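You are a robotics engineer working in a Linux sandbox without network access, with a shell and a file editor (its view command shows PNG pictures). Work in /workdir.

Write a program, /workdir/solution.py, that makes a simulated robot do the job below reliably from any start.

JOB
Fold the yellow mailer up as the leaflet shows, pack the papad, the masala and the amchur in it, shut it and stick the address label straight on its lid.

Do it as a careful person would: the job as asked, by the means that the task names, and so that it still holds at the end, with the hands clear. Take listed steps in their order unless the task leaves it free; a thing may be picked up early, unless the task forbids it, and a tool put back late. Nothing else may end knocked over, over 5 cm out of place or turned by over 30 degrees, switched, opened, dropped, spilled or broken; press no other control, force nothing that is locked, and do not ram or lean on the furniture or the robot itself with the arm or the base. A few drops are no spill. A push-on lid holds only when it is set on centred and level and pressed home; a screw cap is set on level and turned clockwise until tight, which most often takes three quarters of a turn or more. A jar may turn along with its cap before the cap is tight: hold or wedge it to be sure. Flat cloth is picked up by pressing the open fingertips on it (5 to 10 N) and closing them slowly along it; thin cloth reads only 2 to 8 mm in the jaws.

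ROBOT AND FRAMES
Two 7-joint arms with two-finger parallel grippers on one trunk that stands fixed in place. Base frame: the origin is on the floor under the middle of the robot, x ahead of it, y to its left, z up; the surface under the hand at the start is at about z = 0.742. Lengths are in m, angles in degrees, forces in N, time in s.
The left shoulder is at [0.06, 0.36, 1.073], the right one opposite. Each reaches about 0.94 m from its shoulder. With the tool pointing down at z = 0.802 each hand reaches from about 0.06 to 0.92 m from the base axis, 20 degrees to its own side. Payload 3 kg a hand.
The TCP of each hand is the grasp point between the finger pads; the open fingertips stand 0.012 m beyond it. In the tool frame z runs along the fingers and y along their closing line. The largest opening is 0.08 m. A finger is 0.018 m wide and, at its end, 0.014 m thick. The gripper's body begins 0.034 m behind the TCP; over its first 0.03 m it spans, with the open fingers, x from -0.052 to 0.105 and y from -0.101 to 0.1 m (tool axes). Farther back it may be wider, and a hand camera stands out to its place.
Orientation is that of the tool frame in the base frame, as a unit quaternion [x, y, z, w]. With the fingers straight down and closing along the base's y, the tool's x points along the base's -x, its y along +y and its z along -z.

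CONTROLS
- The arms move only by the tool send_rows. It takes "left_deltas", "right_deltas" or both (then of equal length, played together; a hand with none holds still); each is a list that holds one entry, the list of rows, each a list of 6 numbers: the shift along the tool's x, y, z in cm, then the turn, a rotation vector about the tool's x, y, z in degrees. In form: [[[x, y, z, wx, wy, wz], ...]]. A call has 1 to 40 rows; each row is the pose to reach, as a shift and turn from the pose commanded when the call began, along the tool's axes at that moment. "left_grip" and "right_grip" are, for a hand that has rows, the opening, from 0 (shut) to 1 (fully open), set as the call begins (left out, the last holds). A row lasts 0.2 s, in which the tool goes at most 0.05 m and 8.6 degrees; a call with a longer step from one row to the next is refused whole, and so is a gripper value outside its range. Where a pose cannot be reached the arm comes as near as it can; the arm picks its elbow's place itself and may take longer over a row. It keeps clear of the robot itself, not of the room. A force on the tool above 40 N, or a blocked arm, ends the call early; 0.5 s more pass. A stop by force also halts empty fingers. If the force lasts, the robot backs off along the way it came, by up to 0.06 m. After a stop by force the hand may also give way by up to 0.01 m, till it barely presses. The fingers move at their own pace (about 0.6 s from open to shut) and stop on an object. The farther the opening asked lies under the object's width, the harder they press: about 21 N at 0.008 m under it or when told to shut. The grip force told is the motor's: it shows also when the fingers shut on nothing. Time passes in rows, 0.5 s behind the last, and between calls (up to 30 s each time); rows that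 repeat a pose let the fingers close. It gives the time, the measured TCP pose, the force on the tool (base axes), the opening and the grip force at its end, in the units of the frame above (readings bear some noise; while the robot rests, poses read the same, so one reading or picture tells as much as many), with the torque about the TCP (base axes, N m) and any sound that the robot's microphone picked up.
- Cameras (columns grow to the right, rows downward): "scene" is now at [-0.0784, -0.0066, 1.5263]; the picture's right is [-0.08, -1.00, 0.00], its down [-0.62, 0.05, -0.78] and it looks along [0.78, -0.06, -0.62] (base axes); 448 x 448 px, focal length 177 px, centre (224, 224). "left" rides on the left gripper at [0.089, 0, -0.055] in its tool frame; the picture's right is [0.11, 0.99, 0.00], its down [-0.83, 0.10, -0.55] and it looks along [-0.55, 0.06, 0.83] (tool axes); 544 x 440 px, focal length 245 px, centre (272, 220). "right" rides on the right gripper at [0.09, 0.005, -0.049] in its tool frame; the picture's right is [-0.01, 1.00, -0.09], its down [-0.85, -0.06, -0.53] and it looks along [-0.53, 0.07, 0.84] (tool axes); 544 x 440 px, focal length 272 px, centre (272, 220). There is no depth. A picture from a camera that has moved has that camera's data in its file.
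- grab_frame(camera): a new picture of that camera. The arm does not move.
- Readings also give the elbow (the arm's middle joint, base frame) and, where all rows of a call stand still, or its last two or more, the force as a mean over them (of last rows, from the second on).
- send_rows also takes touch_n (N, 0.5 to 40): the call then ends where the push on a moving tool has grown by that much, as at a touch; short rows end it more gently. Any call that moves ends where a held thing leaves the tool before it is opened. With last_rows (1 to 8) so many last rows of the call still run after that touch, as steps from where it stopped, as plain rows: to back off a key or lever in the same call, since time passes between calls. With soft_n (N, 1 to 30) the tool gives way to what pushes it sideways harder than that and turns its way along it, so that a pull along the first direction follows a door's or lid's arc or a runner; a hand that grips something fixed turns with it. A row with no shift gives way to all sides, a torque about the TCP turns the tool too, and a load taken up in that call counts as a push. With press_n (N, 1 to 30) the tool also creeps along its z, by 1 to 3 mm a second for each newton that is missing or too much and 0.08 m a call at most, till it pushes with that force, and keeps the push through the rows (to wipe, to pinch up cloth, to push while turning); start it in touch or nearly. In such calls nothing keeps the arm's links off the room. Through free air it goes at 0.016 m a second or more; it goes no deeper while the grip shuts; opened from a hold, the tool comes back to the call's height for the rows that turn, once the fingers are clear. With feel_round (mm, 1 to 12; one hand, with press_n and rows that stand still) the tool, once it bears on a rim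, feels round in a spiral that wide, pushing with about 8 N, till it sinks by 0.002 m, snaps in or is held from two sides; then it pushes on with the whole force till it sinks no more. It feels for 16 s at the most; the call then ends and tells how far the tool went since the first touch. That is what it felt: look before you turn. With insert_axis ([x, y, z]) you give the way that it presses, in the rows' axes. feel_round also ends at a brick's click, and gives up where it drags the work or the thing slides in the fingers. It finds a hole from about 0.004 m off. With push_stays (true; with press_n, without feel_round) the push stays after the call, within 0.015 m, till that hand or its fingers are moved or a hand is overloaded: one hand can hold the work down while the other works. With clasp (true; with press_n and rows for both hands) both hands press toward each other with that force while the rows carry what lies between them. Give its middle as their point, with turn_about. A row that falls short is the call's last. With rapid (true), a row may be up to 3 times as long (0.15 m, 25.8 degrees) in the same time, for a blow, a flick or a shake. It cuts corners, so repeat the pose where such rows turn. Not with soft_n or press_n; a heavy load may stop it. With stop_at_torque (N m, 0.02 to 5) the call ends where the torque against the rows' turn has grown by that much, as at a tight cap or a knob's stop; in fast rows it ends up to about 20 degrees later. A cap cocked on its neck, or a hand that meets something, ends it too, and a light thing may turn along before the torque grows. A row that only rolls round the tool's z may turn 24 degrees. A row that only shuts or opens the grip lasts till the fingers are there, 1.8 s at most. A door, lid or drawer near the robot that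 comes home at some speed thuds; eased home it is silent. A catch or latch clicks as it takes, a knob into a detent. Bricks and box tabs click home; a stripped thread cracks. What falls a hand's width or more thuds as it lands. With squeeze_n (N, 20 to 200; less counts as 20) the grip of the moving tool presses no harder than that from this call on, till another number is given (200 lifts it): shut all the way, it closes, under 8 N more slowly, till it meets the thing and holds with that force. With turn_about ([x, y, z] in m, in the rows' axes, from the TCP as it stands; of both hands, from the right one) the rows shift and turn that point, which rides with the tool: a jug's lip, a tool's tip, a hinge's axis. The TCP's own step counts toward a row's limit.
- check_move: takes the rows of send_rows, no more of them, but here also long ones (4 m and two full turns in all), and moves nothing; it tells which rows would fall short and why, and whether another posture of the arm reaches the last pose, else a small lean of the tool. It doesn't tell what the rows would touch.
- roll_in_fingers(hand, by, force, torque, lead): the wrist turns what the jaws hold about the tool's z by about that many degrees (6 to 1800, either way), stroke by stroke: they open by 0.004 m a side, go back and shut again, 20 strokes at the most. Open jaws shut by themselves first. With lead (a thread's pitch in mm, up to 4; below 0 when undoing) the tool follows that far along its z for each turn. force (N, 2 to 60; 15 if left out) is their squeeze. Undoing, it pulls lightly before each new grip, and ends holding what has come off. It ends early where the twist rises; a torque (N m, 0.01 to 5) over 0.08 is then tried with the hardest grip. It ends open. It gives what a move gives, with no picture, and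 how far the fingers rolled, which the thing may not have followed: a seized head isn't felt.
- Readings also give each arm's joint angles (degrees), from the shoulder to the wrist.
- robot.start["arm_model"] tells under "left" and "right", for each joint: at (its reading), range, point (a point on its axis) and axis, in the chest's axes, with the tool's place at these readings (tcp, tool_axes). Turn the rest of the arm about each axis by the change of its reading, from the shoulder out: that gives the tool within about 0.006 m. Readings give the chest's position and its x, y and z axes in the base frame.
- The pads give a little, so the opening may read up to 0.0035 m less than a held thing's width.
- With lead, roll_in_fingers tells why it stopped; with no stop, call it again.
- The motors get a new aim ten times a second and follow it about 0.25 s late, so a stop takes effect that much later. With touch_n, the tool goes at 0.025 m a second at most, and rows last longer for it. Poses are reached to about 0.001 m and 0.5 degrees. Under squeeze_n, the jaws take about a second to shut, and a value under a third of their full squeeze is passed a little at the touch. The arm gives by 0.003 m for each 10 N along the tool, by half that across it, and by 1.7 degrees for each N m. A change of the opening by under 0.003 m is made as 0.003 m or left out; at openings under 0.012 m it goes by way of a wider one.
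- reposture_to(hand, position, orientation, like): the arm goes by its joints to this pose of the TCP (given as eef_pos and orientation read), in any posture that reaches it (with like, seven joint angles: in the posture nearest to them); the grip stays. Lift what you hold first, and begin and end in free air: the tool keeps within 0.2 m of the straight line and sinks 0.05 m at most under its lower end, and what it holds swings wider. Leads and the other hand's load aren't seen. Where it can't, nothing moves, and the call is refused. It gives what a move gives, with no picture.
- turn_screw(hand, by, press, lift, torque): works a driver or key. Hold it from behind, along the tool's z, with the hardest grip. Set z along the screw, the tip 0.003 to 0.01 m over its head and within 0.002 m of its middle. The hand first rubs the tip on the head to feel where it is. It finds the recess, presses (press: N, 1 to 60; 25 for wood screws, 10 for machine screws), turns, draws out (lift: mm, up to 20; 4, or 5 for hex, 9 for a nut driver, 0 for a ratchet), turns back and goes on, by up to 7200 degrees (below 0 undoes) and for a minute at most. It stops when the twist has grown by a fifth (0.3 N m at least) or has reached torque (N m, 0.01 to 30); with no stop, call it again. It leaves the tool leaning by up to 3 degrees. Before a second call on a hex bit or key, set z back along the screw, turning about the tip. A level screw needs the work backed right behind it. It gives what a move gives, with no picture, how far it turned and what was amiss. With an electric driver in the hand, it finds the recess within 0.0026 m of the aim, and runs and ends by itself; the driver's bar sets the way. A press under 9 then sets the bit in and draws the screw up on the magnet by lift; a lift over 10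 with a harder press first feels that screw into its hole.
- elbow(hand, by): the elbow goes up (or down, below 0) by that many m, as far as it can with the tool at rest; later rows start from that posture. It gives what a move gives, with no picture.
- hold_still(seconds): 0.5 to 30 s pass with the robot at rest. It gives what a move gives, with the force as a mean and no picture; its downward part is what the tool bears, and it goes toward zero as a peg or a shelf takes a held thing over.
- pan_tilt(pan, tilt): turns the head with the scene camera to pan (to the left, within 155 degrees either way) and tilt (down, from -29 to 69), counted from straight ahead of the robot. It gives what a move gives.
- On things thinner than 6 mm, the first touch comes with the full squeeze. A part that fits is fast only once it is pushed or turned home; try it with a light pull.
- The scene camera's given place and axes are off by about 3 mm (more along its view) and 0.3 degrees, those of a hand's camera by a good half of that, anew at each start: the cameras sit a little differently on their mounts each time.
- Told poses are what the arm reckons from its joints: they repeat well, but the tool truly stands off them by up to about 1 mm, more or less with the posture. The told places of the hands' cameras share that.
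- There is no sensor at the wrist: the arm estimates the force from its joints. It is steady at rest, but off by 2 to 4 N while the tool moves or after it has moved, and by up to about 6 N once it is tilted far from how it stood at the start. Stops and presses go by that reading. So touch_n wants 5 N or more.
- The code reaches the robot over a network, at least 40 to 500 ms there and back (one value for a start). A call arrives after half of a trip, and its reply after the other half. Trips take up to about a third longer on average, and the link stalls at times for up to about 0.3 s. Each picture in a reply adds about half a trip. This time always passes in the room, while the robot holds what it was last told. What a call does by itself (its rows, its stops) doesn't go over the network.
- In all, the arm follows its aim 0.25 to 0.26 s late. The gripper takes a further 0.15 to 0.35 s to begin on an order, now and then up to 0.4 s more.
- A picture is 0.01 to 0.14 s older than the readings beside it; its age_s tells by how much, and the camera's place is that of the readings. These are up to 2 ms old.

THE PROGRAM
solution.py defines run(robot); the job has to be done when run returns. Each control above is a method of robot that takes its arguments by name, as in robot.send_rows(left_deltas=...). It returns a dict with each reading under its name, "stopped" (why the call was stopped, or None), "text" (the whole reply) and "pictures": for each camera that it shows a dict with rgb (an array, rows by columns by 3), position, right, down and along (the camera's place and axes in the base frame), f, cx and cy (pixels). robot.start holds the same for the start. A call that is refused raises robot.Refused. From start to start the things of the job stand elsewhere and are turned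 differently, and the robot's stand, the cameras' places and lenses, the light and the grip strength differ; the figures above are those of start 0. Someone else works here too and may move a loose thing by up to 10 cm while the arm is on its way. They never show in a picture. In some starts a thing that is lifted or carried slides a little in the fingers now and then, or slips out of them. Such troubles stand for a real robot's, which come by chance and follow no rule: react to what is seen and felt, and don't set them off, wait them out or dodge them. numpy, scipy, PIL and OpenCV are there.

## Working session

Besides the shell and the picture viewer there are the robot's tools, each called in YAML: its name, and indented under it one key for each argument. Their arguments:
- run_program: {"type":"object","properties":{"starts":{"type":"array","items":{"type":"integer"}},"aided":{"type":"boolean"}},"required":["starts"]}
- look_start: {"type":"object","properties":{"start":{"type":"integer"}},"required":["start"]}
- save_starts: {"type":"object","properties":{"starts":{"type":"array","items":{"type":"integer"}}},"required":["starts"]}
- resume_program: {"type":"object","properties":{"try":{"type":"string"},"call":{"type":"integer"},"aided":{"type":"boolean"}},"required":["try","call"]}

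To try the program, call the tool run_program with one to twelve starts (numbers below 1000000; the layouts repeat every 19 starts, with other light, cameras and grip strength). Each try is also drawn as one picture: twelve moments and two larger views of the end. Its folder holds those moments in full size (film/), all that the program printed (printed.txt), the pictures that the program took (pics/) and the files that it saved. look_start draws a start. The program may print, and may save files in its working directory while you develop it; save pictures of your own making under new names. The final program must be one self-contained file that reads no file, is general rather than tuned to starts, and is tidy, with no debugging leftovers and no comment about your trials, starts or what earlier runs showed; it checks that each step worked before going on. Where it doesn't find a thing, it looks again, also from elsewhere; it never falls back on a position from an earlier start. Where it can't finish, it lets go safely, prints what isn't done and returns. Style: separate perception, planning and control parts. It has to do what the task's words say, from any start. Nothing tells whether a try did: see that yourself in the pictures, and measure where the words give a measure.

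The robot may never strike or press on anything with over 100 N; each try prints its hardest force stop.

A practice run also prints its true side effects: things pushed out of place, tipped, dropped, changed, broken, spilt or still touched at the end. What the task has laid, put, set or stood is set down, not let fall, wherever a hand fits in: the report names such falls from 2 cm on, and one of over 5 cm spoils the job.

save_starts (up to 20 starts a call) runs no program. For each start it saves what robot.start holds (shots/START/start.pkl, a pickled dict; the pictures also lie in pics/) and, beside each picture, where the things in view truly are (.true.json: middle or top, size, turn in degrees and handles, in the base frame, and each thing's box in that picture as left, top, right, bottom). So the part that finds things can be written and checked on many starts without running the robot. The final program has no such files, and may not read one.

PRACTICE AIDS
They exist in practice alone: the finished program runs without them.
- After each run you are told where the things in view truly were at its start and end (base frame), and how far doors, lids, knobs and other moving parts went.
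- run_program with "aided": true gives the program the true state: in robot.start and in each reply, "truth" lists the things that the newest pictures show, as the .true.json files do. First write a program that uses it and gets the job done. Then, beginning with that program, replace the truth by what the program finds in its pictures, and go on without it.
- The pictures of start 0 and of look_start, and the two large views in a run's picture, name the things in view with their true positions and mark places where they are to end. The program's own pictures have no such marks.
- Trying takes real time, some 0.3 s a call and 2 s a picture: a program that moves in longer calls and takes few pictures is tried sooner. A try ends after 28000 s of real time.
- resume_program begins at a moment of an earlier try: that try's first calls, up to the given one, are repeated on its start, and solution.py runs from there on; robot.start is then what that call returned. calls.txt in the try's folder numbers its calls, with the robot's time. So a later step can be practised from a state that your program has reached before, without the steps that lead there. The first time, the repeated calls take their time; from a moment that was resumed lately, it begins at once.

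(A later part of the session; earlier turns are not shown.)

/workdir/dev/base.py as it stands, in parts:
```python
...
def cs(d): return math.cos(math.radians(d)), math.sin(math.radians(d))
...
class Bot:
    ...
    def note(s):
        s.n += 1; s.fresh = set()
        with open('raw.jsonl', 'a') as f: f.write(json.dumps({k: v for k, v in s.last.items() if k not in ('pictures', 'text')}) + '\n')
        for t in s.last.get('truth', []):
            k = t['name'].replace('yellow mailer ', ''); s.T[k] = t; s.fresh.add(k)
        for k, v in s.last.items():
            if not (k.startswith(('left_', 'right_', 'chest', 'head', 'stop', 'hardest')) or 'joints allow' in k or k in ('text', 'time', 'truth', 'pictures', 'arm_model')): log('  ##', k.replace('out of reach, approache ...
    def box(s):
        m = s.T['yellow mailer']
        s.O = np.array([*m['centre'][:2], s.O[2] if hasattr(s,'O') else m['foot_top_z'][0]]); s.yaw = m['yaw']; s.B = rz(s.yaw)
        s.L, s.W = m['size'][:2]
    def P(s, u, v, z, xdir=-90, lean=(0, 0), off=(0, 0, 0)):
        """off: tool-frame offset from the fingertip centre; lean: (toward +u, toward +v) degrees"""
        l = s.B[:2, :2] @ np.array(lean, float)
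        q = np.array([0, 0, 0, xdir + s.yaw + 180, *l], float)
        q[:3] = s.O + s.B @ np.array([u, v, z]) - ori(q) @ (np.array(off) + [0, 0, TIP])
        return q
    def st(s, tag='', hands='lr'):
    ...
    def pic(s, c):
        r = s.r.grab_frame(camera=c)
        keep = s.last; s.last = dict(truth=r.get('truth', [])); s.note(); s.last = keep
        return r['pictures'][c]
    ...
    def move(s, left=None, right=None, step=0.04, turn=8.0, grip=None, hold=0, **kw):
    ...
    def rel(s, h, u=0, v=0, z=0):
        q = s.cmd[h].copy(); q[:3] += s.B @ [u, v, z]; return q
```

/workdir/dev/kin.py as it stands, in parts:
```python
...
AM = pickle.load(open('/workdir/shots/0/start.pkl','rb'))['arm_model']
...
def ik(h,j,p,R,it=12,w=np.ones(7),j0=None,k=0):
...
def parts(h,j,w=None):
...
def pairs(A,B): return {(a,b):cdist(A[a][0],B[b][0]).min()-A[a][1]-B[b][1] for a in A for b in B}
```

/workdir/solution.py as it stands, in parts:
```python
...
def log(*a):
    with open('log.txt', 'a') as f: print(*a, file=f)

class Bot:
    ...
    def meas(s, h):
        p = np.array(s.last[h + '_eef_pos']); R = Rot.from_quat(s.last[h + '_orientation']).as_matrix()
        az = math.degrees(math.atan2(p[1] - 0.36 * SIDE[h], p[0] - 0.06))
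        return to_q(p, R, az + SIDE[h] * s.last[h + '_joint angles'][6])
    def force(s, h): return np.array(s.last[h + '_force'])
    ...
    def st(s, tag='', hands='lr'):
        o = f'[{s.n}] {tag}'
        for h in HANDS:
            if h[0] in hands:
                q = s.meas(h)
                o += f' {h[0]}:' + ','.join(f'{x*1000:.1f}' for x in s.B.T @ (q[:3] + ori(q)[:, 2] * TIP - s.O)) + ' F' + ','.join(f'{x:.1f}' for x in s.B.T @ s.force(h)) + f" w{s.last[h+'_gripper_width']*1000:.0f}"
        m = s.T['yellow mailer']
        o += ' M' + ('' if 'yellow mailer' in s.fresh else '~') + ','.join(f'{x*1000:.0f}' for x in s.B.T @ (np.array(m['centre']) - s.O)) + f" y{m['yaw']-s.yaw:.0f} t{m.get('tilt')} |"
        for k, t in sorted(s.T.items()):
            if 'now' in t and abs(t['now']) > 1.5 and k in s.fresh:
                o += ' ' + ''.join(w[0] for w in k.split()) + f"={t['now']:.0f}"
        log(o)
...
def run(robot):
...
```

View /workdir/start0/pics/000_scene.png

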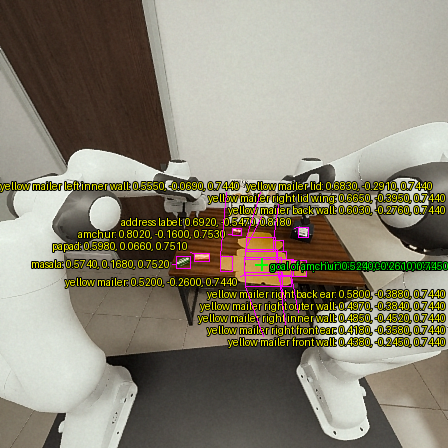

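View /workdir/tmp/ov0.png

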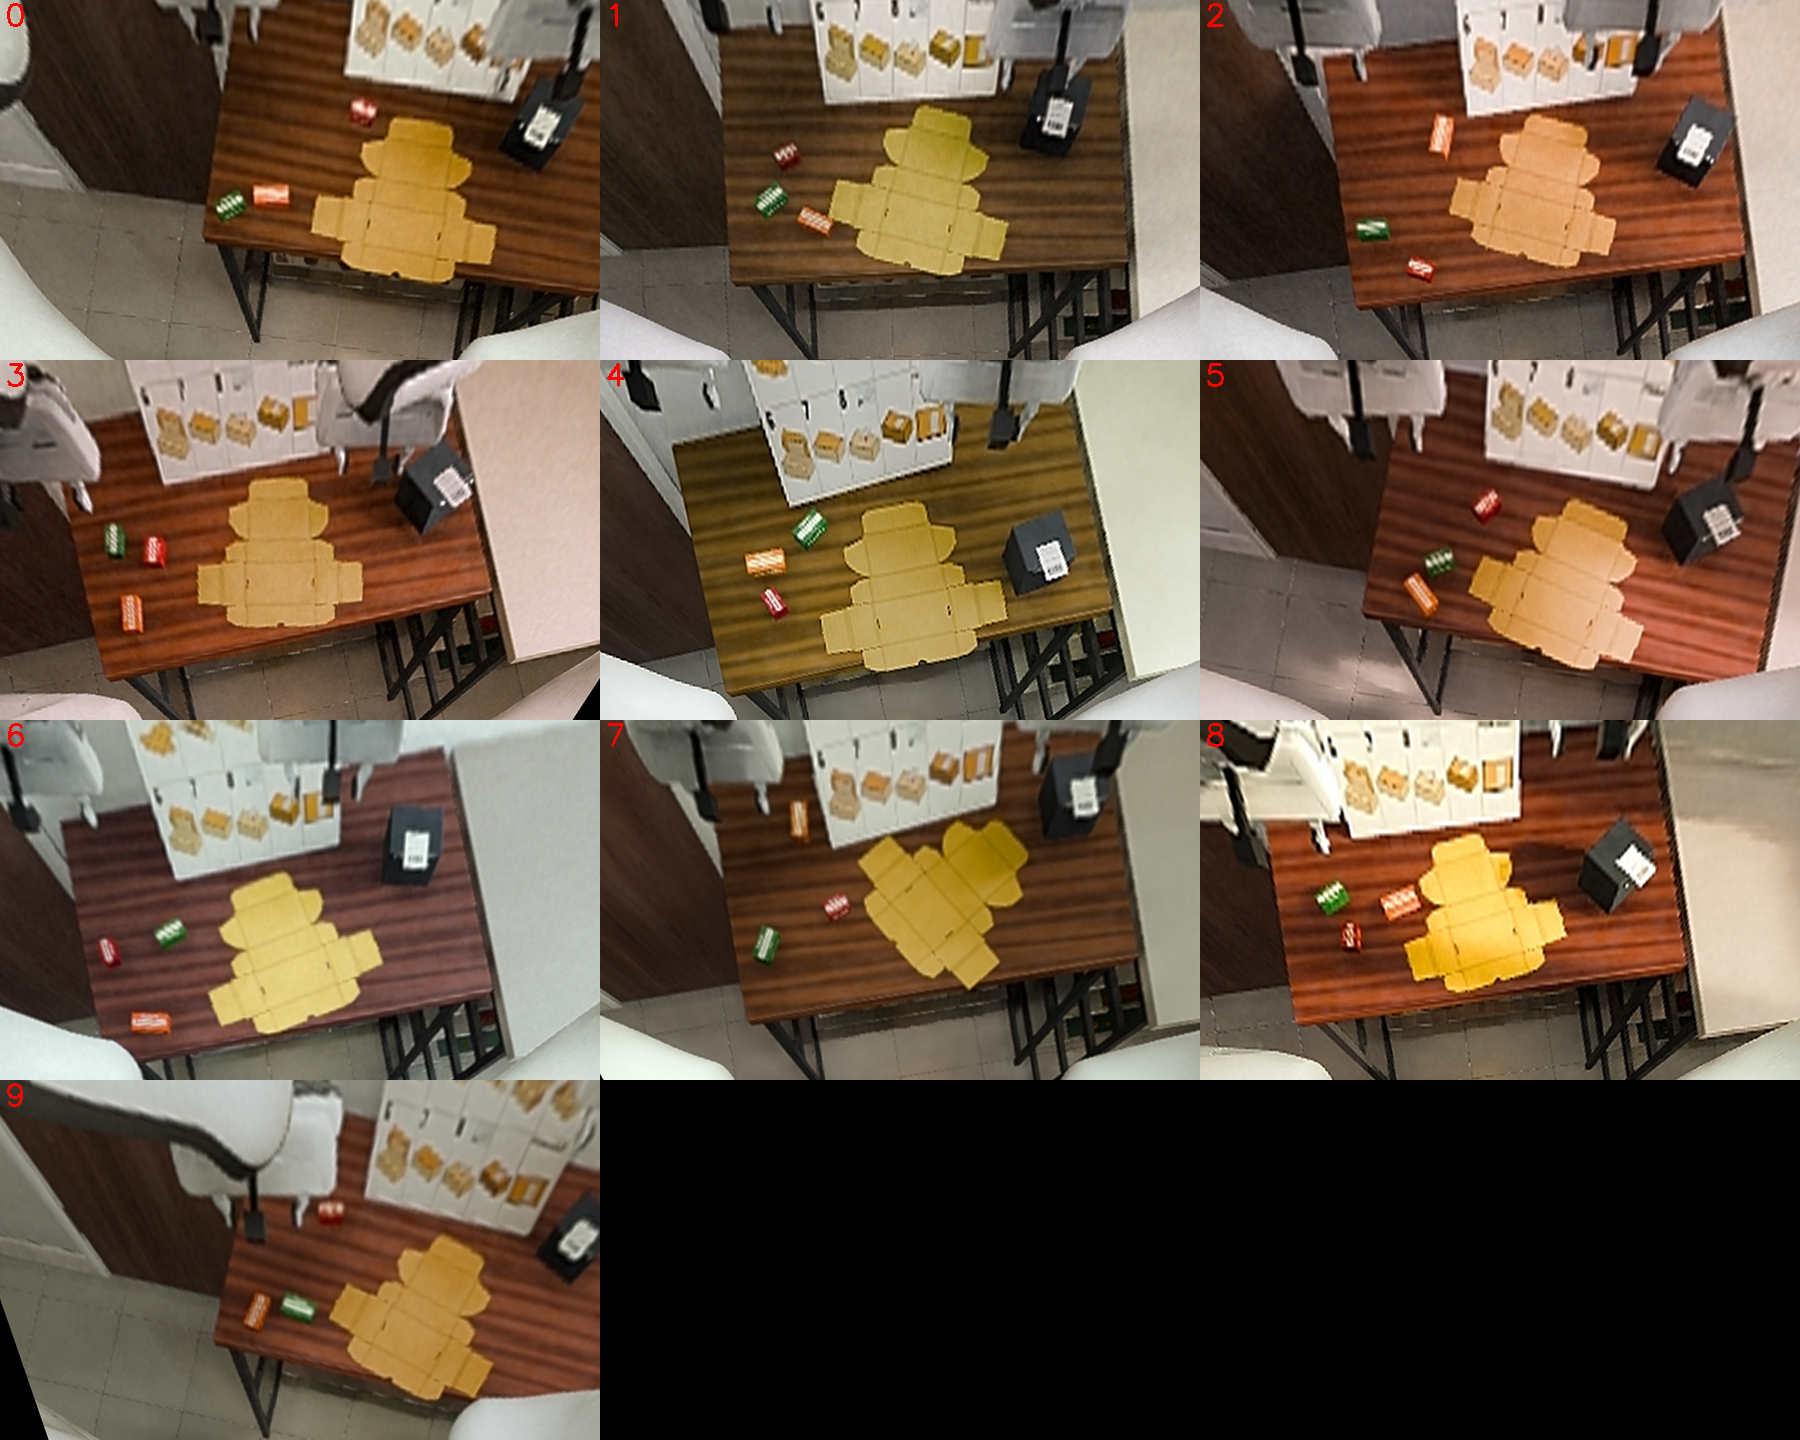

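View /workdir/tmp/ov1.png

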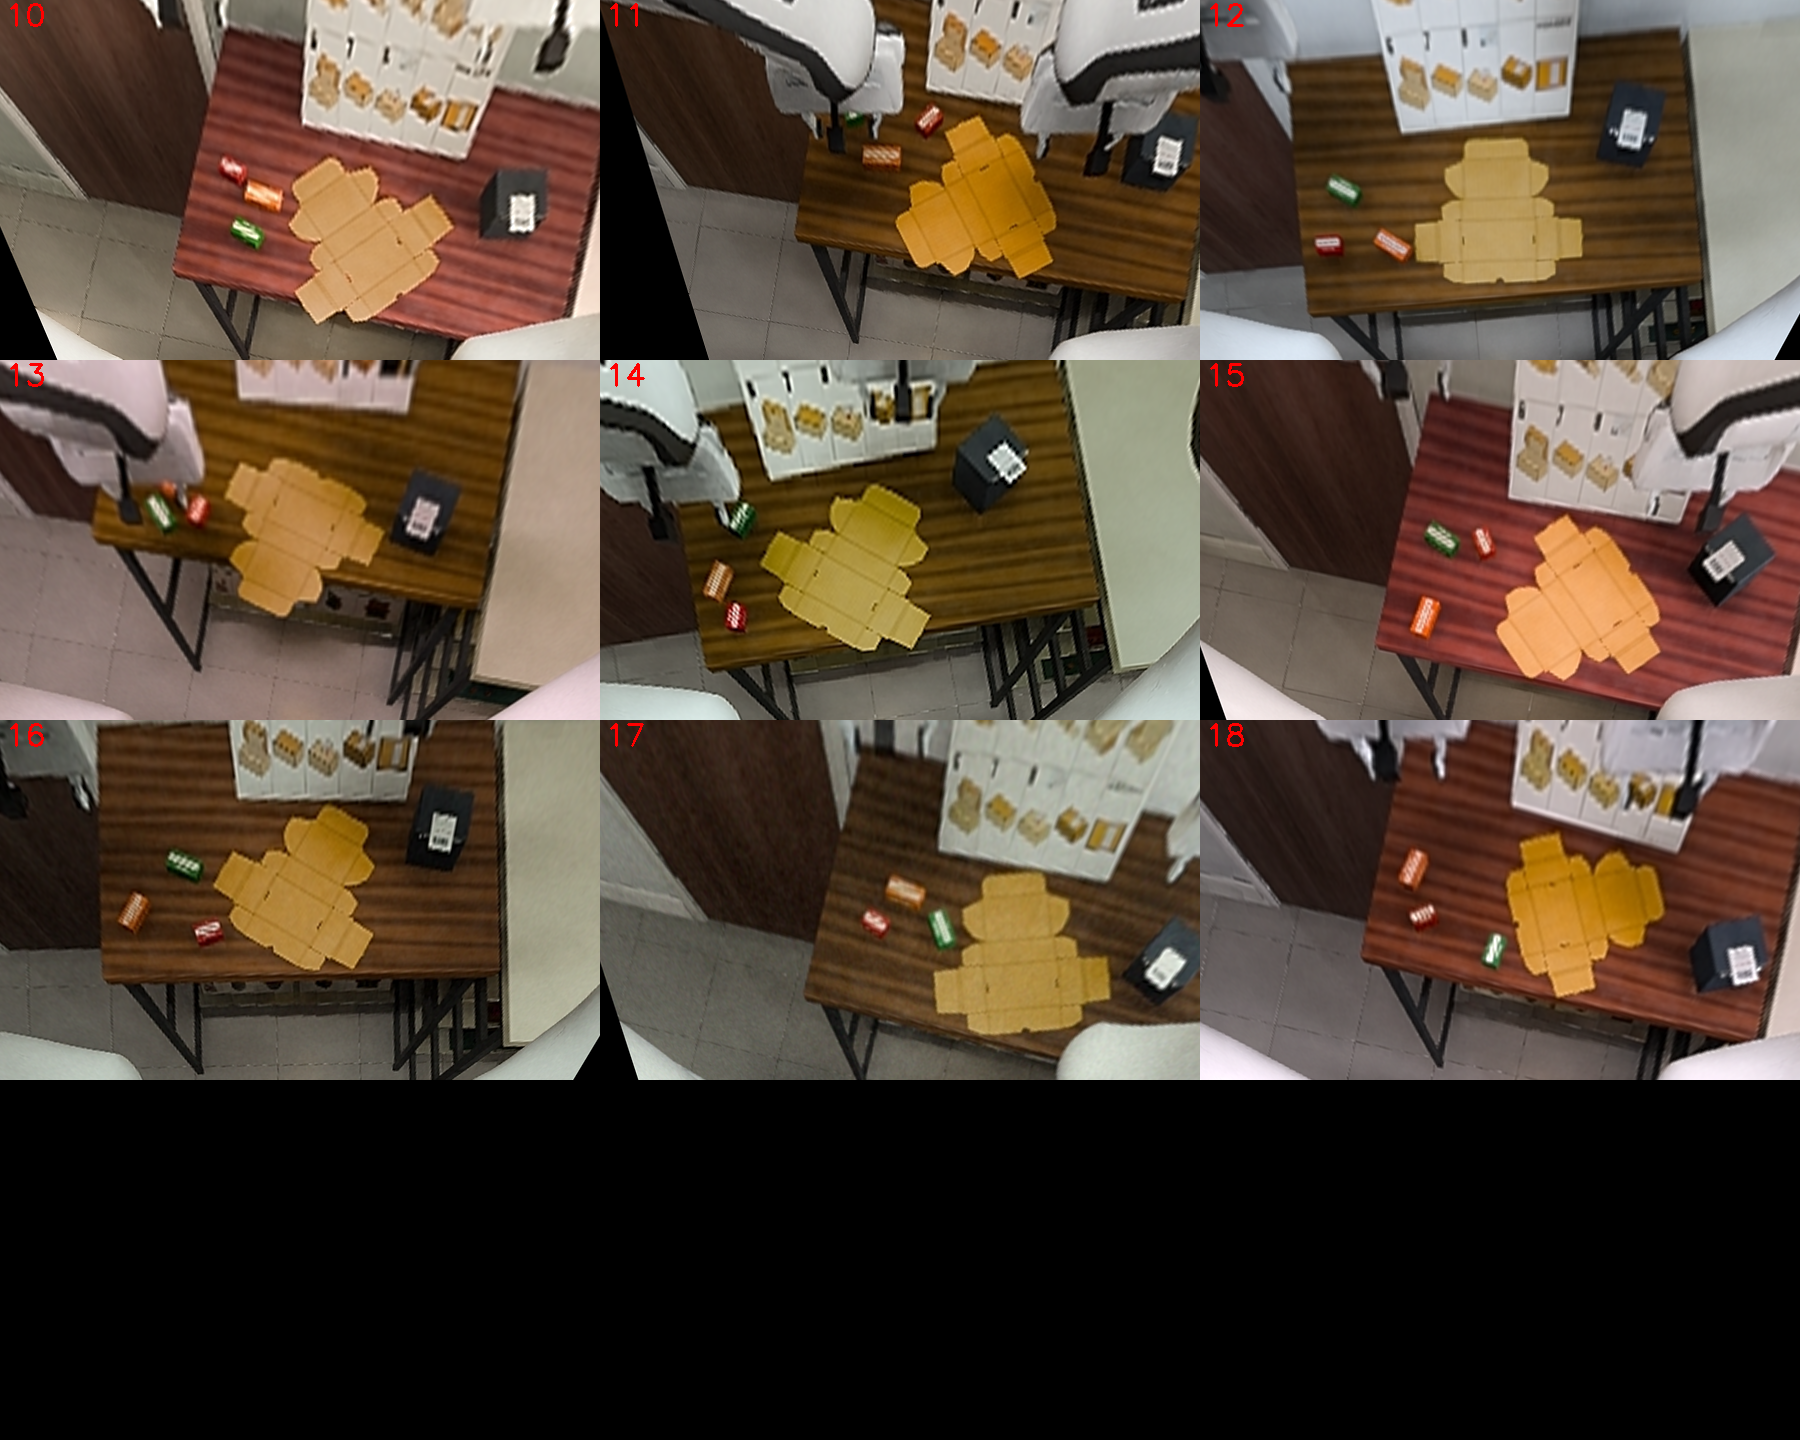

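```bash
cd /workdir; for r in 013_start3 014_start3 015_start3; do echo $r; cat runs/$r/log.txt; done; ls runs/003_start0/pics runs/015_start3; python3 -c "
import json
for t in json.load(open('shots/3/pics/000_scene.true.json')): print(t)
" | head -40
```

```text
013_start3
[3] press l:-25.0,0.0,4.7 F-4.3,-8.6,23.7 w80 r:35.3,-166.5,1.9 F0.8,1.7,3.8 w80 M0,0,2 y0 t0 |
  ## right hand  row 1 (row 1: the arm would meet the robot's body; short by 0.007 m and 0.0 degrees)
[4] lift25 l:-25.0,0.1,4.7 F-4.4,-8.6,24.0 w80 r:35.0,-163.9,2.0 F-0.2,-0.6,1.3 w80 M0,0,2 y0 t0 |
  ## right hand  row 1 (row 1: the arm would meet the other arm; short by 0.024 m and 1.0 degrees)
[5] lift45 l:-25.0,0.1,4.7 F-4.5,-8.7,24.2 w80 r:34.6,-162.6,3.9 F-0.9,0.8,1.7 w80 M0,0,2 y0 t0 |
  ## right hand  row 1 (row 1: the arm would meet the other arm; short by 0.038 m and 4.0 degrees)
[6] lift60 l:-24.9,0.1,4.7 F-4.3,-8.4,23.9 w80 r:34.6,-162.7,3.8 F-0.9,0.7,1.7 w80 M0,0,2 y0 t0 |
  ## right hand  row 2 (row 2: the arm would meet the other arm; short by 0.015 m and 4.0 degrees)
[7] lift75 l:-24.5,2.8,4.9 F-1.5,-1.5,21.2 w80 r:34.9,-140.4,23.1 F-0.4,1.2,1.9 w80 M0,5,2 y1 t0 |
[8] back l:-24.5,2.8,4.9 F-1.1,-1.4,21.3 w80 r:35.2,-179.8,23.3 F0.8,0.7,1.5 w80 M0,5,2 y1 t0 |
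[9]  l:-25.4,-0.0,94.4 F0.0,1.1,-0.1 w80 r:35.3,-179.7,73.1 F-1.0,2.7,1.7 w80 M0,4,2 y1 t0 |
014_start3
266.1132085323334
right hand would fall short: row 12, 13, 14, 15, 16, 17, 18, 19, 20, 21, 22, 23, 24, 25, 26, 27, 28, 29, 30, 31, 32, 33, 34, 35, 36, 37, 38, 39, 40 (row 12: the arm would meet the other arm; short by 0.005 m and 0.0 degrees; no clear posture reaches the last pose from here)
right hand would fall short: row 9, 10, 11, 12, 13, 14, 15, 16, 17, 18, 19, 20, 21, 22, 23, 24, 25, 26, 27, 28, 29, 30, 31, 32, 33, 34, 35, 36, 37, 38, 39, 40 (row 9: the arm would meet the other arm; short by 0.004 m and 0.0 degrees; no clear posture reaches the last pose from here)
right hand would fall short: row 18, 19, 20, 21, 22, 23, 24, 25, 26, 27, 28, 29, 30, 31, 32, 33, 34, 35, 36, 37, 38, 39, 40 (row 18: the arm would meet the other arm; short by 0.006 m and 0.0 degrees; no clear posture reaches the last pose from here)
right hand would fall short: row 20, 21, 22, 23, 24, 25, 26, 27, 28, 29, 30, 31, 32, 33, 34, 35, 36, 37, 38, 39, 40 (row 20: the arm would meet the other arm; short by 0.006 m and 0.0 degrees; no clear posture reaches the last pose from here)
015_start3
  ## left hand  row 3 (row 3: the arm would meet the other arm; short by 0.007 m and 0.0 degrees)
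[3] press l:-35.4,-166.8,7.6 F-0.3,-1.0,0.3 w80 r:24.4,0.3,4.2 F2.6,-4.4,22.6 w80 M0,1,2 y0 t0 |
  ## left hand  row 1 (row 1: the arm would meet the robot's body; short by 0.009 m and 0.0 degrees)
[4] lift25 l:-35.3,-164.1,6.3 F-0.7,-0.6,0.9 w80 r:24.4,0.3,4.2 F2.6,-4.1,22.6 w80 M0,1,2 y0 t0 |
  ## left hand  row 1 (row 1: the arm would meet the other arm; short by 0.021 m and 1.0 degrees)
[5] lift45 l:-35.3,-163.5,7.7 F-0.2,-1.2,0.1 w80 r:24.4,0.3,4.2 F2.8,-4.2,22.8 w80 M0,1,2 y0 t0 |
  ## left hand  row 1 (row 1: the arm would meet the other arm; short by 0.035 m and 4.0 degrees)
[6] lift60 l:-35.3,-163.6,7.6 F-0.2,-1.2,0.0 w80 r:24.4,0.3,4.2 F2.6,-4.3,22.8 w80 M0,1,2 y0 t0 |
  ## left hand  row 2 (row 2: the arm would meet the other arm; short by 0.013 m and 3.0 degrees)
[7] lift75 l:-34.8,-138.6,25.3 F0.8,-0.5,0.4 w80 r:24.4,0.3,4.2 F1.6,-3.8,22.0 w80 M0,1,2 y0 t0 |
[8] back l:-34.6,-178.3,25.2 F1.4,-0.6,0.4 w80 r:24.4,0.4,4.2 F2.7,-4.0,22.5 w80 M0,1,2 y0 t0 |
[9]  l:-35.8,-178.2,75.3 F-0.4,0.7,1.1 w80 r:25.4,0.1,95.3 F1.6,-0.8,0.5 w80 M0,1,2 y0 t0 |
runs/003_start0/pics:
000_left.json
000_left.png
000_right.json
000_right.png
000_scene.json
000_scene.png
020_scene.json
020_scene.png

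runs/015_start3:
calls.txt
film
film.png
log.txt
pics
printed.txt
raw.jsonl
solution.py
time_s
things
```

```bash
cd /workdir; ls runs/*/pics | grep -v json | tr '\n' ' '; ls shots/3 shots/3/pics; cat shots/3/*/000_scene.true.json 2>/dev/null | head -c 300; ls runs/015_start3/things; cat dev/e1.py
```

```text
runs/002_start1/pics: 000_left.png 000_right.png 000_scene.png  runs/003_start0/pics: 000_left.png 000_right.png 000_scene.png 020_scene.png  runs/004_start0/pics: 000_left.png 000_right.png 000_scene.png 002_right.png 005_right.png 007_right.png 009_right.png 012_right.png 014_right.png 016_right.png 019_right.png 021_right.png 024_right.png 026_right.png 029_right.png 031_right.png 034_right.png 036_left.png 039_left.png 041_left.png 044_left.png 046_left.png  runs/005_start0/pics: 000_left.png 000_right.png 000_scene.png 025_left.png 026_right.png  runs/006_start0/pics: 000_left.png 000_right.png 000_scene.png 011_left.png 041_left.png 042_right.png  runs/007_start0/pics: 000_left.png 000_right.png 000_scene.png 002_left.png 005_left.png 008_left.png  runs/008_start0/pics: 000_left.png 000_right.png 000_scene.png 008_right.png 014_right.png 023_right.png 033_right.png  runs/009_start0/pics: 010_right.png 016_right.png 023_right.png  runs/010_start3/pics: 000_left.png 000_right.png 000_scene.png 038_right.png  runs/011_start3/pics: 000_left.png 000_right.png 000_scene.png 057_right.png  runs/012_start3/pics: 000_left.png 000_right.png 000_scene.png  runs/013_start3/pics: 000_left.png 000_right.png 000_scene.png  runs/014_start3/pics: 000_left.png 000_right.png 000_scene.png  runs/015_start3/pics: 000_left.png 000_right.png 000_scene.png shots/3:
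pics
start.pkl

shots/3/pics:
000_left.json
000_left.png
000_left.true.json
000_right.json
000_right.png
000_right.true.json
000_scene.json
000_scene.png
000_scene.true.json
{"time_s": 0.0, "things": [{"name": "yellow mailer", "centre": [0.543, 0.049, 0.739], "size": [0.177, 0.106, 0.003], "yaw": -89.0, "tilt": 0, "foot_top_z": [0.737, 0.74], "box": [211, 254, 250, 275]}, {"name": "papad", "centre": [0.458, 0.416, 0.747], "size": [0.083, 0.039, 0.019], "yaw": 4.0, "tiltimport pickle
def cam_pose(b, h, start, pos, along, up):
    pic = start['pictures'][h]
    p = np.array(start[h+'_eef_pos']); R = Rot.from_quat(start[h+'_orientation']).as_matrix()
    C = np.column_stack([pic['right'], pic['down'], pic['along']])
    Ct = R.T @ C; ct = R.T @ (pic['position'] - p)
    Cw = frame_zy(along, -np.asarray(up, float))
    Rw = Rot.from_matrix(Cw @ Ct.T).as_matrix()
    return np.asarray(pos) - Rw @ ct, Rw

def run(robot):
    b = Bot(robot); st = robot.start
    TR=[]
    def g(c='right'):
        r=robot.grab_frame(camera=c); TR.append(r['truth'])
    r = b.move(right=cam_pose(b,'right',st,[0.66,-0.29,1.05],[0.8,-0.15,-0.3],[0,0,-1]), left=(np.array([0.5,0.35,1.0]),DOWN)); g()
    for y in (-0.2,-0.32,-0.44):
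        for z in (1.02, 0.9):
            r = b.move(right=cam_pose(b,'right',st,[0.77+0.18*(y+0.3)+(z-0.9)*0.3,y,z],[0.8,-0.15,-0.3],[0,0,-1])); g()
    r = b.move(right=cam_pose(b,'right',st,[0.6,-0.27,1.05],[0.01,0,-1],[-1,0,0])); g()
    for x,y in ((0.52,-0.4),(0.57,-0.13),(0.72,-0.3),(0.46,-0.25)):
        r = b.move(right=cam_pose(b,'right',st,[x,y,0.89],[0.01,0,-1],[-1,0,0])); g()
    r = b.move(right=cam_pose(b,'right',st,[0.69,-0.55,0.97],[0.1,-0.05,-0.6],[-0.87,0.48,0])); g()
    r = b.move(right=cam_pose(b,'right',st,[0.55,-0.47,0.9],[0.5,-0.25,-0.2],[0,0,-1])); g()
    # hands look at each other
    r = b.move(right=(np.array([0.55,-0.1,0.95]),DOWN), left=cam_pose(b,'left',st,[0.55,0.16,0.96],[0,-1,0.0],[0,0,-1]), grip={'right':0}); g('left')
    r = b.move(right=(np.array([0.55,-0.02,0.95]),rot([0,0,1],90)@DOWN)); g('left')
    r = b.move(right=(np.array([0.55,-0.02,0.95]),rot([0,0,1],90)@DOWN), grip={'right':1}); g('left')
    r = b.move(right=(np.array([0.55,-0.22,0.90]),rot([0,0,1],90)@DOWN), grip={'right':1}); g('left')
    r = b.move(right=(np.array([0.55,-0.22,0.90]),DOWN), grip={'right':1}); g('left')
    json.dump(TR,open('truth.json','w'))ls: cannot access 'runs/015_start3/things': No such file or directory
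```

```bash
cd /workdir; cat dev/mont.py; P=runs/004_start0/pics; python3 dev/mont.py tmp/a.png 3 1 1 $P/002_right.png $P/005_right.png $P/007_right.png $P/009_right.png $P/012_right.png $P/014_right.png $P/016_right.png $P/019_right.png $P/034_right.png
```

```text
import sys, cv2, numpy as np, glob, os
# usage: mont.py out cols scale rot files...
out, cols, scale, rot = sys.argv[1], int(sys.argv[2]), float(sys.argv[3]), int(sys.argv[4])
ims=[]
for f in sys.argv[5:]:
    im=cv2.imread(f)
    if rot and 'scene' not in f and 'film' not in f: im=cv2.rotate(im,cv2.ROTATE_180)
    im=cv2.resize(im,None,fx=scale,fy=scale,interpolation=cv2.INTER_CUBIC if scale>1 else cv2.INTER_AREA)
    cv2.putText(im,os.path.basename(f)[:-4],(3,14),0,0.5,(0,255,0),1)
    ims.append(im)
H=max(i.shape[0] for i in ims);W=max(i.shape[1] for i in ims)
rows=(len(ims)+cols-1)//cols
M=np.zeros((rows*H,cols*W,3),np.uint8)
for k,i in enumerate(ims): M[k//cols*H:k//cols*H+i.shape[0],k%cols*W:k%cols*W+i.shape[1]]=i
cv2.imwrite(out,M)
```

View /workdir/tmp/a.png

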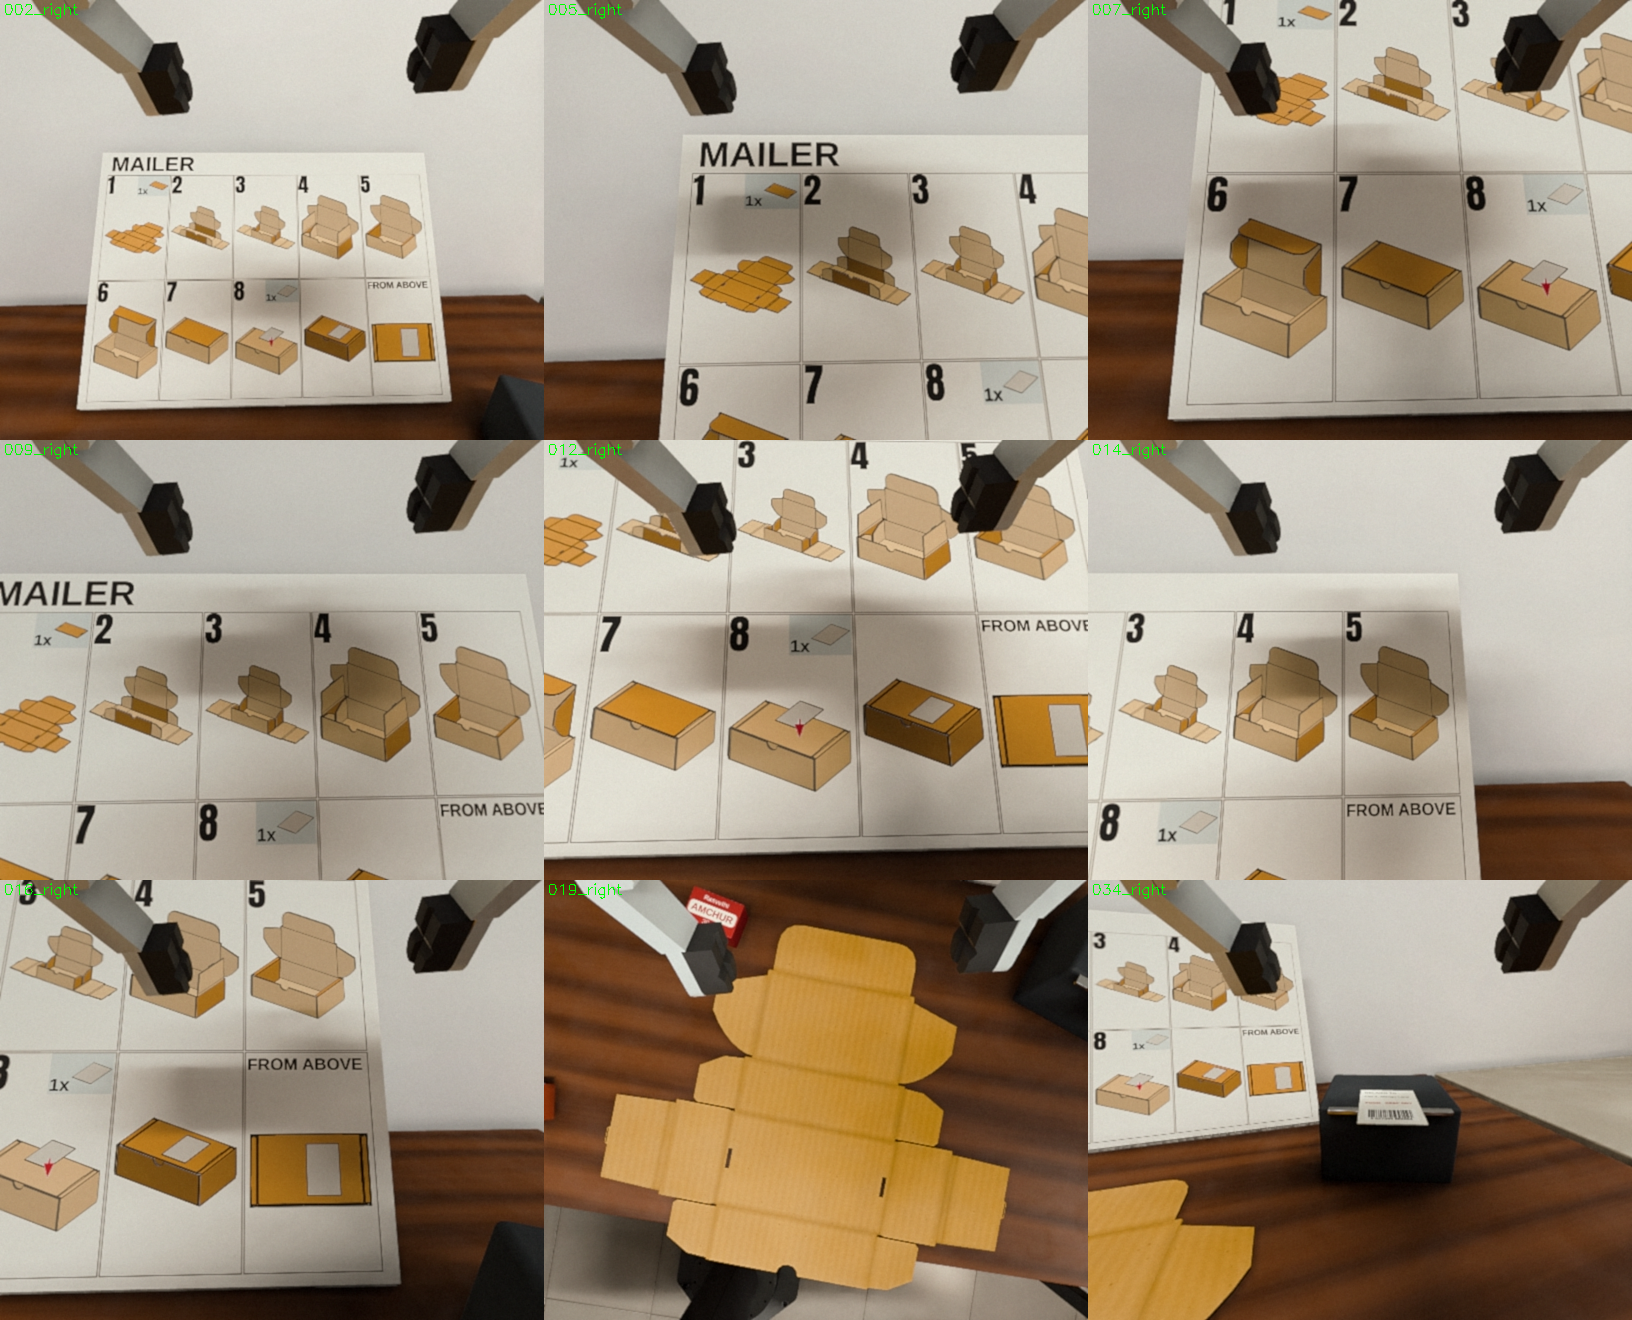

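```bash
cd /workdir; cat > dev/dry.py <<'EOF'
"""dry run: python3 dev/dry.py START [raw.jsonl index]"""
import sys, pickle, json, os, numpy as np, importlib.util
sys.path.insert(0,'/workdir/dev')
from scipy.spatial.transform import Rotation as Rot
import kin
class Fake:
    class Refused(Exception): pass
    def __init__(s, n, raw=None):
        s.start = pickle.load(open(f'/workdir/shots/{n}/start.pkl','rb'))
        s.start['truth'] = json.load(open(f'/workdir/shots/{n}/pics/000_scene.true.json'))['things']
        if raw: s.start.update(raw)
        s.j = {h: np.array(s.start[h+'_joint angles']) for h in ('left','right')}
        s.p = {h: (np.array(s.start[h+'_eef_pos']), Rot.from_quat(s.start[h+'_orientation']).as_matrix()) for h in s.j}
        s.w = {h: s.start[h+'_gripper_width'] for h in s.j}; s.n = 0; s.t = 0
    def reply(s):
        r = dict(stopped=None, text='', truth=s.start['truth'], time=s.t)
        for h in s.j:
            r.update({h+'_eef_pos': list(s.p[h][0]), h+'_orientation': list(Rot.from_matrix(s.p[h][1]).as_quat()), h+'_force':[0,0,0], h+'_ft_torque':[0,0,0], h+'_gripper_width': s.w[h], h+'_joint angles': list(s.j[h])})
        return r
    def hold_still(s, seconds): s.t += seconds; return s.reply()
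    def grab_frame(s, camera): return dict(pictures=s.start['pictures'], truth=s.start['truth'])
    def send_rows(s, **a):
        s.n += 1
        hs = [h for h in s.j if h+'_deltas' in a]; p0 = dict(s.p); best=(9,''); bad=set()
        for h in hs: s.w[h] = a.get(h+'_grip', s.w[h]/0.08)*0.08
        N=len(a[hs[0]+'_deltas'][0]); s.t += N*0.2+0.8
        for i in range(N):
            for h in hs:
                row = np.array(a[h+'_deltas'][0][i]); p,R = p0[h]
                s.p[h] = (p+R@row[:3]/100, R@Rot.from_rotvec(np.radians(row[3:])).as_matrix())
                s.j[h], e = kin.ik(h, s.j[h], *s.p[h], it=30)
                if e>0.002: bad.add(h+' unreachable')
                rg=np.array(kin.AM[h]['range']); m=np.minimum(s.j[h]-rg[:,0],rg[:,1]-s.j[h])
                if m.min()<6: bad.add(f'{h} j{m.argmin()+1}')
            if i%3==0 or i==N-1:
                d = kin.pairs(kin.parts('left',s.j['left'],s.w['left']), kin.parts('right',s.j['right'],s.w['right']))
                k=min(d,key=d.get); best=min(best,(d[k],f'{k} row {i}/{N}'))
        if best[0]<0.03 or bad:
            f=sys._getframe(2)
            print(f'call {s.n} line {f.f_lineno}: {best[0]*1000:.0f} {best[1]}', *bad)
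        return s.reply()
if __name__=='__main__':
    raw=None
    if len(sys.argv)>2:
        rs=[json.loads(l) for l in open(sys.argv[2]+'/raw.jsonl')]; raw=rs[int(sys.argv[3])]
    spec=importlib.util.spec_from_file_location('sol','/workdir/solution.py'); m=importlib.util.module_from_spec(spec); spec.loader.exec_module(m)
    os.makedirs('/workdir/tmp/dry',exist_ok=True); os.chdir('/workdir/tmp/dry'); os.system('rm -f log.txt raw.jsonl')
    r=Fake(int(sys.argv[1]),raw); m.run(r); print('time',round(r.t), 'calls', r.n)
EOF
python3 - <<'EOF'
import json
for t in json.load(open('/workdir/shots/3/pics/000_scene.true.json'))['things']: t.pop('box',0); print(t)
EOF
head -c 1500 runs/015_start3/calls.txt; cat dev/fitc2.py | head -30
```

```text
{'name': 'yellow mailer', 'centre': [0.543, 0.049, 0.739], 'size': [0.177, 0.106, 0.003], 'yaw': -89.0, 'tilt': 0, 'foot_top_z': [0.737, 0.74]}
{'name': 'papad', 'centre': [0.458, 0.416, 0.747], 'size': [0.083, 0.039, 0.019], 'yaw': 4.0, 'tilt': 0, 'foot_top_z': [0.737, 0.756]}
{'name': 'yellow mailer inside', 'top': [0.547, 0.049, 0.74], 'size': [0.132, 0.079], 'yaw': -89.0}
{'name': 'masala', 'centre': [0.639, 0.458, 0.747], 'size': [0.07, 0.037, 0.019], 'yaw': 0.0, 'tilt': 0, 'foot_top_z': [0.737, 0.757]}
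{'name': 'amchur', 'centre': [0.612, 0.359, 0.747], 'size': [0.062, 0.041, 0.02], 'yaw': 178.0, 'tilt': 0, 'foot_top_z': [0.737, 0.757]}
{'name': 'address label', 'centre': [0.703, -0.347, 0.813], 'size': [0.05, 0.075, 0.0], 'yaw': -51.0, 'tilt': 0, 'foot_top_z': [0.812, 0.813]}
{'name': 'yellow mailer right inner wall', 'centre': [0.546, -0.129, 0.739], 'handles': [[0.546, -0.148, 0.739]], 'moves': 'turns', 'axis': [-1.0, -0.02, 0.0], 'pivot': [0.546, -0.102, 0.739], 'now': -0.0, 'shut_open': [90.0, 0.0]}
{'name': 'yellow mailer right wall top', 'centre': [0.546, -0.098, 0.739], 'moves': 'turns', 'axis': [-1.0, -0.02, 0.0], 'pivot': [0.545, -0.095, 0.739], 'now': -0.0, 'shut_open': [90.0, 0.0]}
{'name': 'yellow mailer right outer wall', 'centre': [0.545, -0.067, 0.739], 'moves': 'turns', 'axis': [-1.0, -0.02, 0.0], 'pivot': [0.545, -0.039, 0.739], 'now': -0.0, 'shut_open': [90.0, 0.0]}
{'name': 'yellow mailer right back ear', 'centre': [0.624, -0.058, 0.739], 'handles': [[0.621, -0.075, 0.739]], 'moves': 'turns', 'axis': [-1.0, -0.02, 0.0], 'pivot': [0.626, -0.035, 0.739], 'now': 0.0, 'shut_open': [90.0, 0.0]}
{'name': 'yellow mailer right front ear', 'centre': [0.466, -0.06, 0.739], 'handles': [[0.469, -0.078, 0.739]], 'moves': 'turns', 'axis': [-1.0, -0.02, 0.0], 'pivot': [0.463, -0.037, 0.739], 'now': -0.0, 'shut_open': [90.0, 0.0]}
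{'name': 'yellow mailer right lid wing', 'centre': [0.705, -0.046, 0.739], 'handles': [[0.716, -0.064, 0.739]], 'moves': 'turns', 'axis': [-1.0, -0.02, 0.0], 'pivot': [0.703, -0.025, 0.739], 'now': 0.0, 'shut_open': [90.0, 0.0]}
{'name': 'yellow mailer back wall', 'centre': [0.624, 0.05, 0.739], 'moves': 'turns', 'axis': [0.02, -1.0, 0.0], 'pivot': [0.596, 0.05, 0.739], 'now': -0.0, 'shut_open': [90.0, 0.0]}
{'name': 'yellow mailer front wall', 'centre': [0.463, 0.048, 0.739], 'moves': 'turns', 'axis': [-0.02, 1.0, 0.0], 'pivot': [0.49, 0.048, 0.739], 'now': 0.0, 'shut_open': [90.0, 0.0]}
{'name': 'yellow mailer lid', 'centre': [0.703, 0.052, 0.739], 'moves': 'turns', 'axis': [0.02, -1.0, 0.0], 'pivot': [0.652, 0.051, 0.739], 'now': -0.0, 'shut_open': [90.0, 0.0]}
{'name': 'label feeder', 'centre': [0.738, -0.319, 0.775], 'size': [0.12, 0.118, 0.075], 'yaw': -51.0, 'tilt': 0, 'foot_top_z': [0.737, 0.812]}
1 3.2 s send_rows
2 4.8 s send_rows
3 8.3 s send_rows
4 9.2 s send_rows
5 10.2 s send_rows
6 11.2 s send_rows
7 12.6 s send_rows
8 15.3 s send_rows
9 16.7 s send_rows
10 19.1 s send_rows
from kin import *
import kin, collections, itertools
B=pickle.load(open('/workdir/tmp/bd.pkl','rb'))
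def P2(h,j):
    kin.SG[h]=-1; o=parts(h,j,0.08); kin.SG[h]=1; o2=parts(h,j); o['l5b']=o2['l5a'];o['l5bh']=o2['l5ah']
    p,R,_,_=fk(h,j); del o['pilot']
    for n,(x,y) in dict(pmm=(-1,-1),pmp=(-1,1),ppm=(1,-1),ppp=(1,1)).items(): o[n]=(seg([0,0,-0.135],[0.05*x,0.05*y,-0.128])@R.T+p,0.025)
    return o
Ds=[pairs(P2('left',a),P2('right',b)) for a,b in B]
names=list(P2('left',B[0][0])); M=np.array([[[d[a,b] for b in names] for a in names] for d in Ds])*1000
n=len(names); x=np.zeros(2*n)
def cost(x):
    d=(M+x[:n,None]+x[None,n:]).reshape(len(M),-1).min(1); return np.minimum(np.abs(d),25).mean()
for it in range(8):
    for i in range(2*n):
        c=[(cost(np.where(np.arange(2*n)==i,v,x)),abs(v),v) for v in list(range(-30,41,2))+[200]]; x[i]=min(c)[2]
print(cost(x)); d=(M+x[:n,None]+x[None,n:]).reshape(len(M),-1); k=d.argmin(1)
for i,a in enumerate(names): print(a,x[i],(k//n==i).sum(),x[n+i],(k%n==i).sum())
print(np.percentile(d.min(1),[2,10,25,50,75,90,98]).round())
```

```bash
cd /workdir; cat > dev/e2.py <<'EOF'
def run(robot):
    b = Bot(robot); b.box(); P=b.P
    H=0.054
    hv=-b.W/2
    off=(0,-0.054,0); U=0.06
    HL=lambda z: P(-0.04,0.005,z,-90,(0,15))
    b.move(left=HL(0.1), right=P(U,hv-H-0.01,0.1,0,(0,0),off), grip={'left':1,'right':1})
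    b.move(left=HL(0.008), right=P(U,hv-H-0.005,0.003,0,(0,1),off))
    b.move(left=b.rel('left',z=-0.013),right=b.rel('right',z=-0.0027),step=0.001); b.st('press')
    def arc(a,r,d=0.0,below=0.0,lean=(0,1)):
        c,s=cs(a); return P(U,hv-r*c-d*s,0.0015+r*s-d*c-below,0,lean,off)
    b.move(right=arc(0,H-0.004,0.001),step=0.001); b.st('in')
    prev=0
    for A in (10,25,50):
        b.move(right=[arc(a,H-0.004,0.001) for a in np.arange(prev+5,A+1,5)]); b.st(f'lift{A}'); prev=A
    b.move(right=arc(50,H+0.01),step=0.004); b.st('back')
    if b.T['front wall']['now']<10 and b.last['left_force'][2]: return
    def push(a):
        c,s=cs(a); k=np.clip((a-60)/40,0,1)
        if a<=90: return P(U,hv-H*c-0.0015*s,max(0.002,H*s-0.012),0,(15*k,0),off)
        return arc(a,H-0.012,0.0015,0,(15*k,0))
    b.move(right=[P(U,hv-H-0.01,0.05,0,(0,0),off),P(U,hv-H-0.01,0.008,0,(0,0),off)])
    a0=20
    for i,A in enumerate((70,90,105,105,120,130)):
        b.move(right=[push(a) for a in np.arange(a0,A+1,5)]); b.st(f'fold{A}')
        if i==3:
            b.last=robot.hold_still(seconds=15); b.note(); b.st('wait')
        a0=A-40
        b.move(right=[push(a) for a in np.arange(A,a0-1,-10)]); b.st('rel','r')
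    b.last=robot.hold_still(seconds=15); b.note(); b.st('wait')
    b.pic('right')
EOF
cat dev/base.py dev/e2.py > solution.py; python3 dev/dry.py 3
```

```text
call 4 line 128: 28 ('l5ah', 'l6') row 9/10
call 5 line 131: 27 ('l5ah', 'l6') row 1/2
call 6 line 131: 25 ('l5ah', 'l6') row 2/3
call 7 line 131: 15 ('l5ah', 'pilot') row 4/5
call 8 line 132: 14 ('l5ah', 'pilot') row 3/4
call 10 line 141: 13 ('l5ah', 'pilot') row 10/11
call 11 line 145: 13 ('l5ah', 'pilot') row 0/5
call 12 line 141: 12 ('l5ah', 'pilot') row 9/13
call 13 line 145: 15 ('l5ah', 'pilot') row 0/5
call 14 line 141: 11 ('body', 'body') row 11/12
call 15 line 145: 11 ('body', 'body') row 0/5
call 16 line 141: 11 ('body', 'body') row 8/9
call 17 line 145: 11 ('body', 'body') row 0/5
call 18 line 141: 1 ('body', 'body') row 11/12
call 19 line 145: 1 ('body', 'body') row 0/5
call 20 line 141: -4 ('body', 'body') row 10/11
call 21 line 145: -4 ('body', 'body') row 0/5
time 77 calls 21
```

```bash
cd /workdir; sed -i 's/P(-0.04,0.005,z/P(-0.055,0.01,z/; s/U=0.06/U=0.065/; s/k=np.clip((a-60)\/40,0,1)/k=np.clip((a-10)\/60,0,1.5)/; s/\[arc(a,H-0.004,0.001) for/[arc(a,H-0.004,0.001,lean=(a\/10,1)) for/' dev/e2.py; cat dev/base.py dev/e2.py > solution.py; python3 dev/dry.py 3
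```

```text
call 8 line 132: 26 ('l5ah', 'pilot') row 3/4
call 18 line 141: 26 ('body', 'body') row 11/12
call 19 line 145: 26 ('body', 'body') row 0/5
call 20 line 141: 23 ('body', 'body') row 10/11
call 21 line 145: 23 ('body', 'body') row 0/5
time 77 calls 21
```

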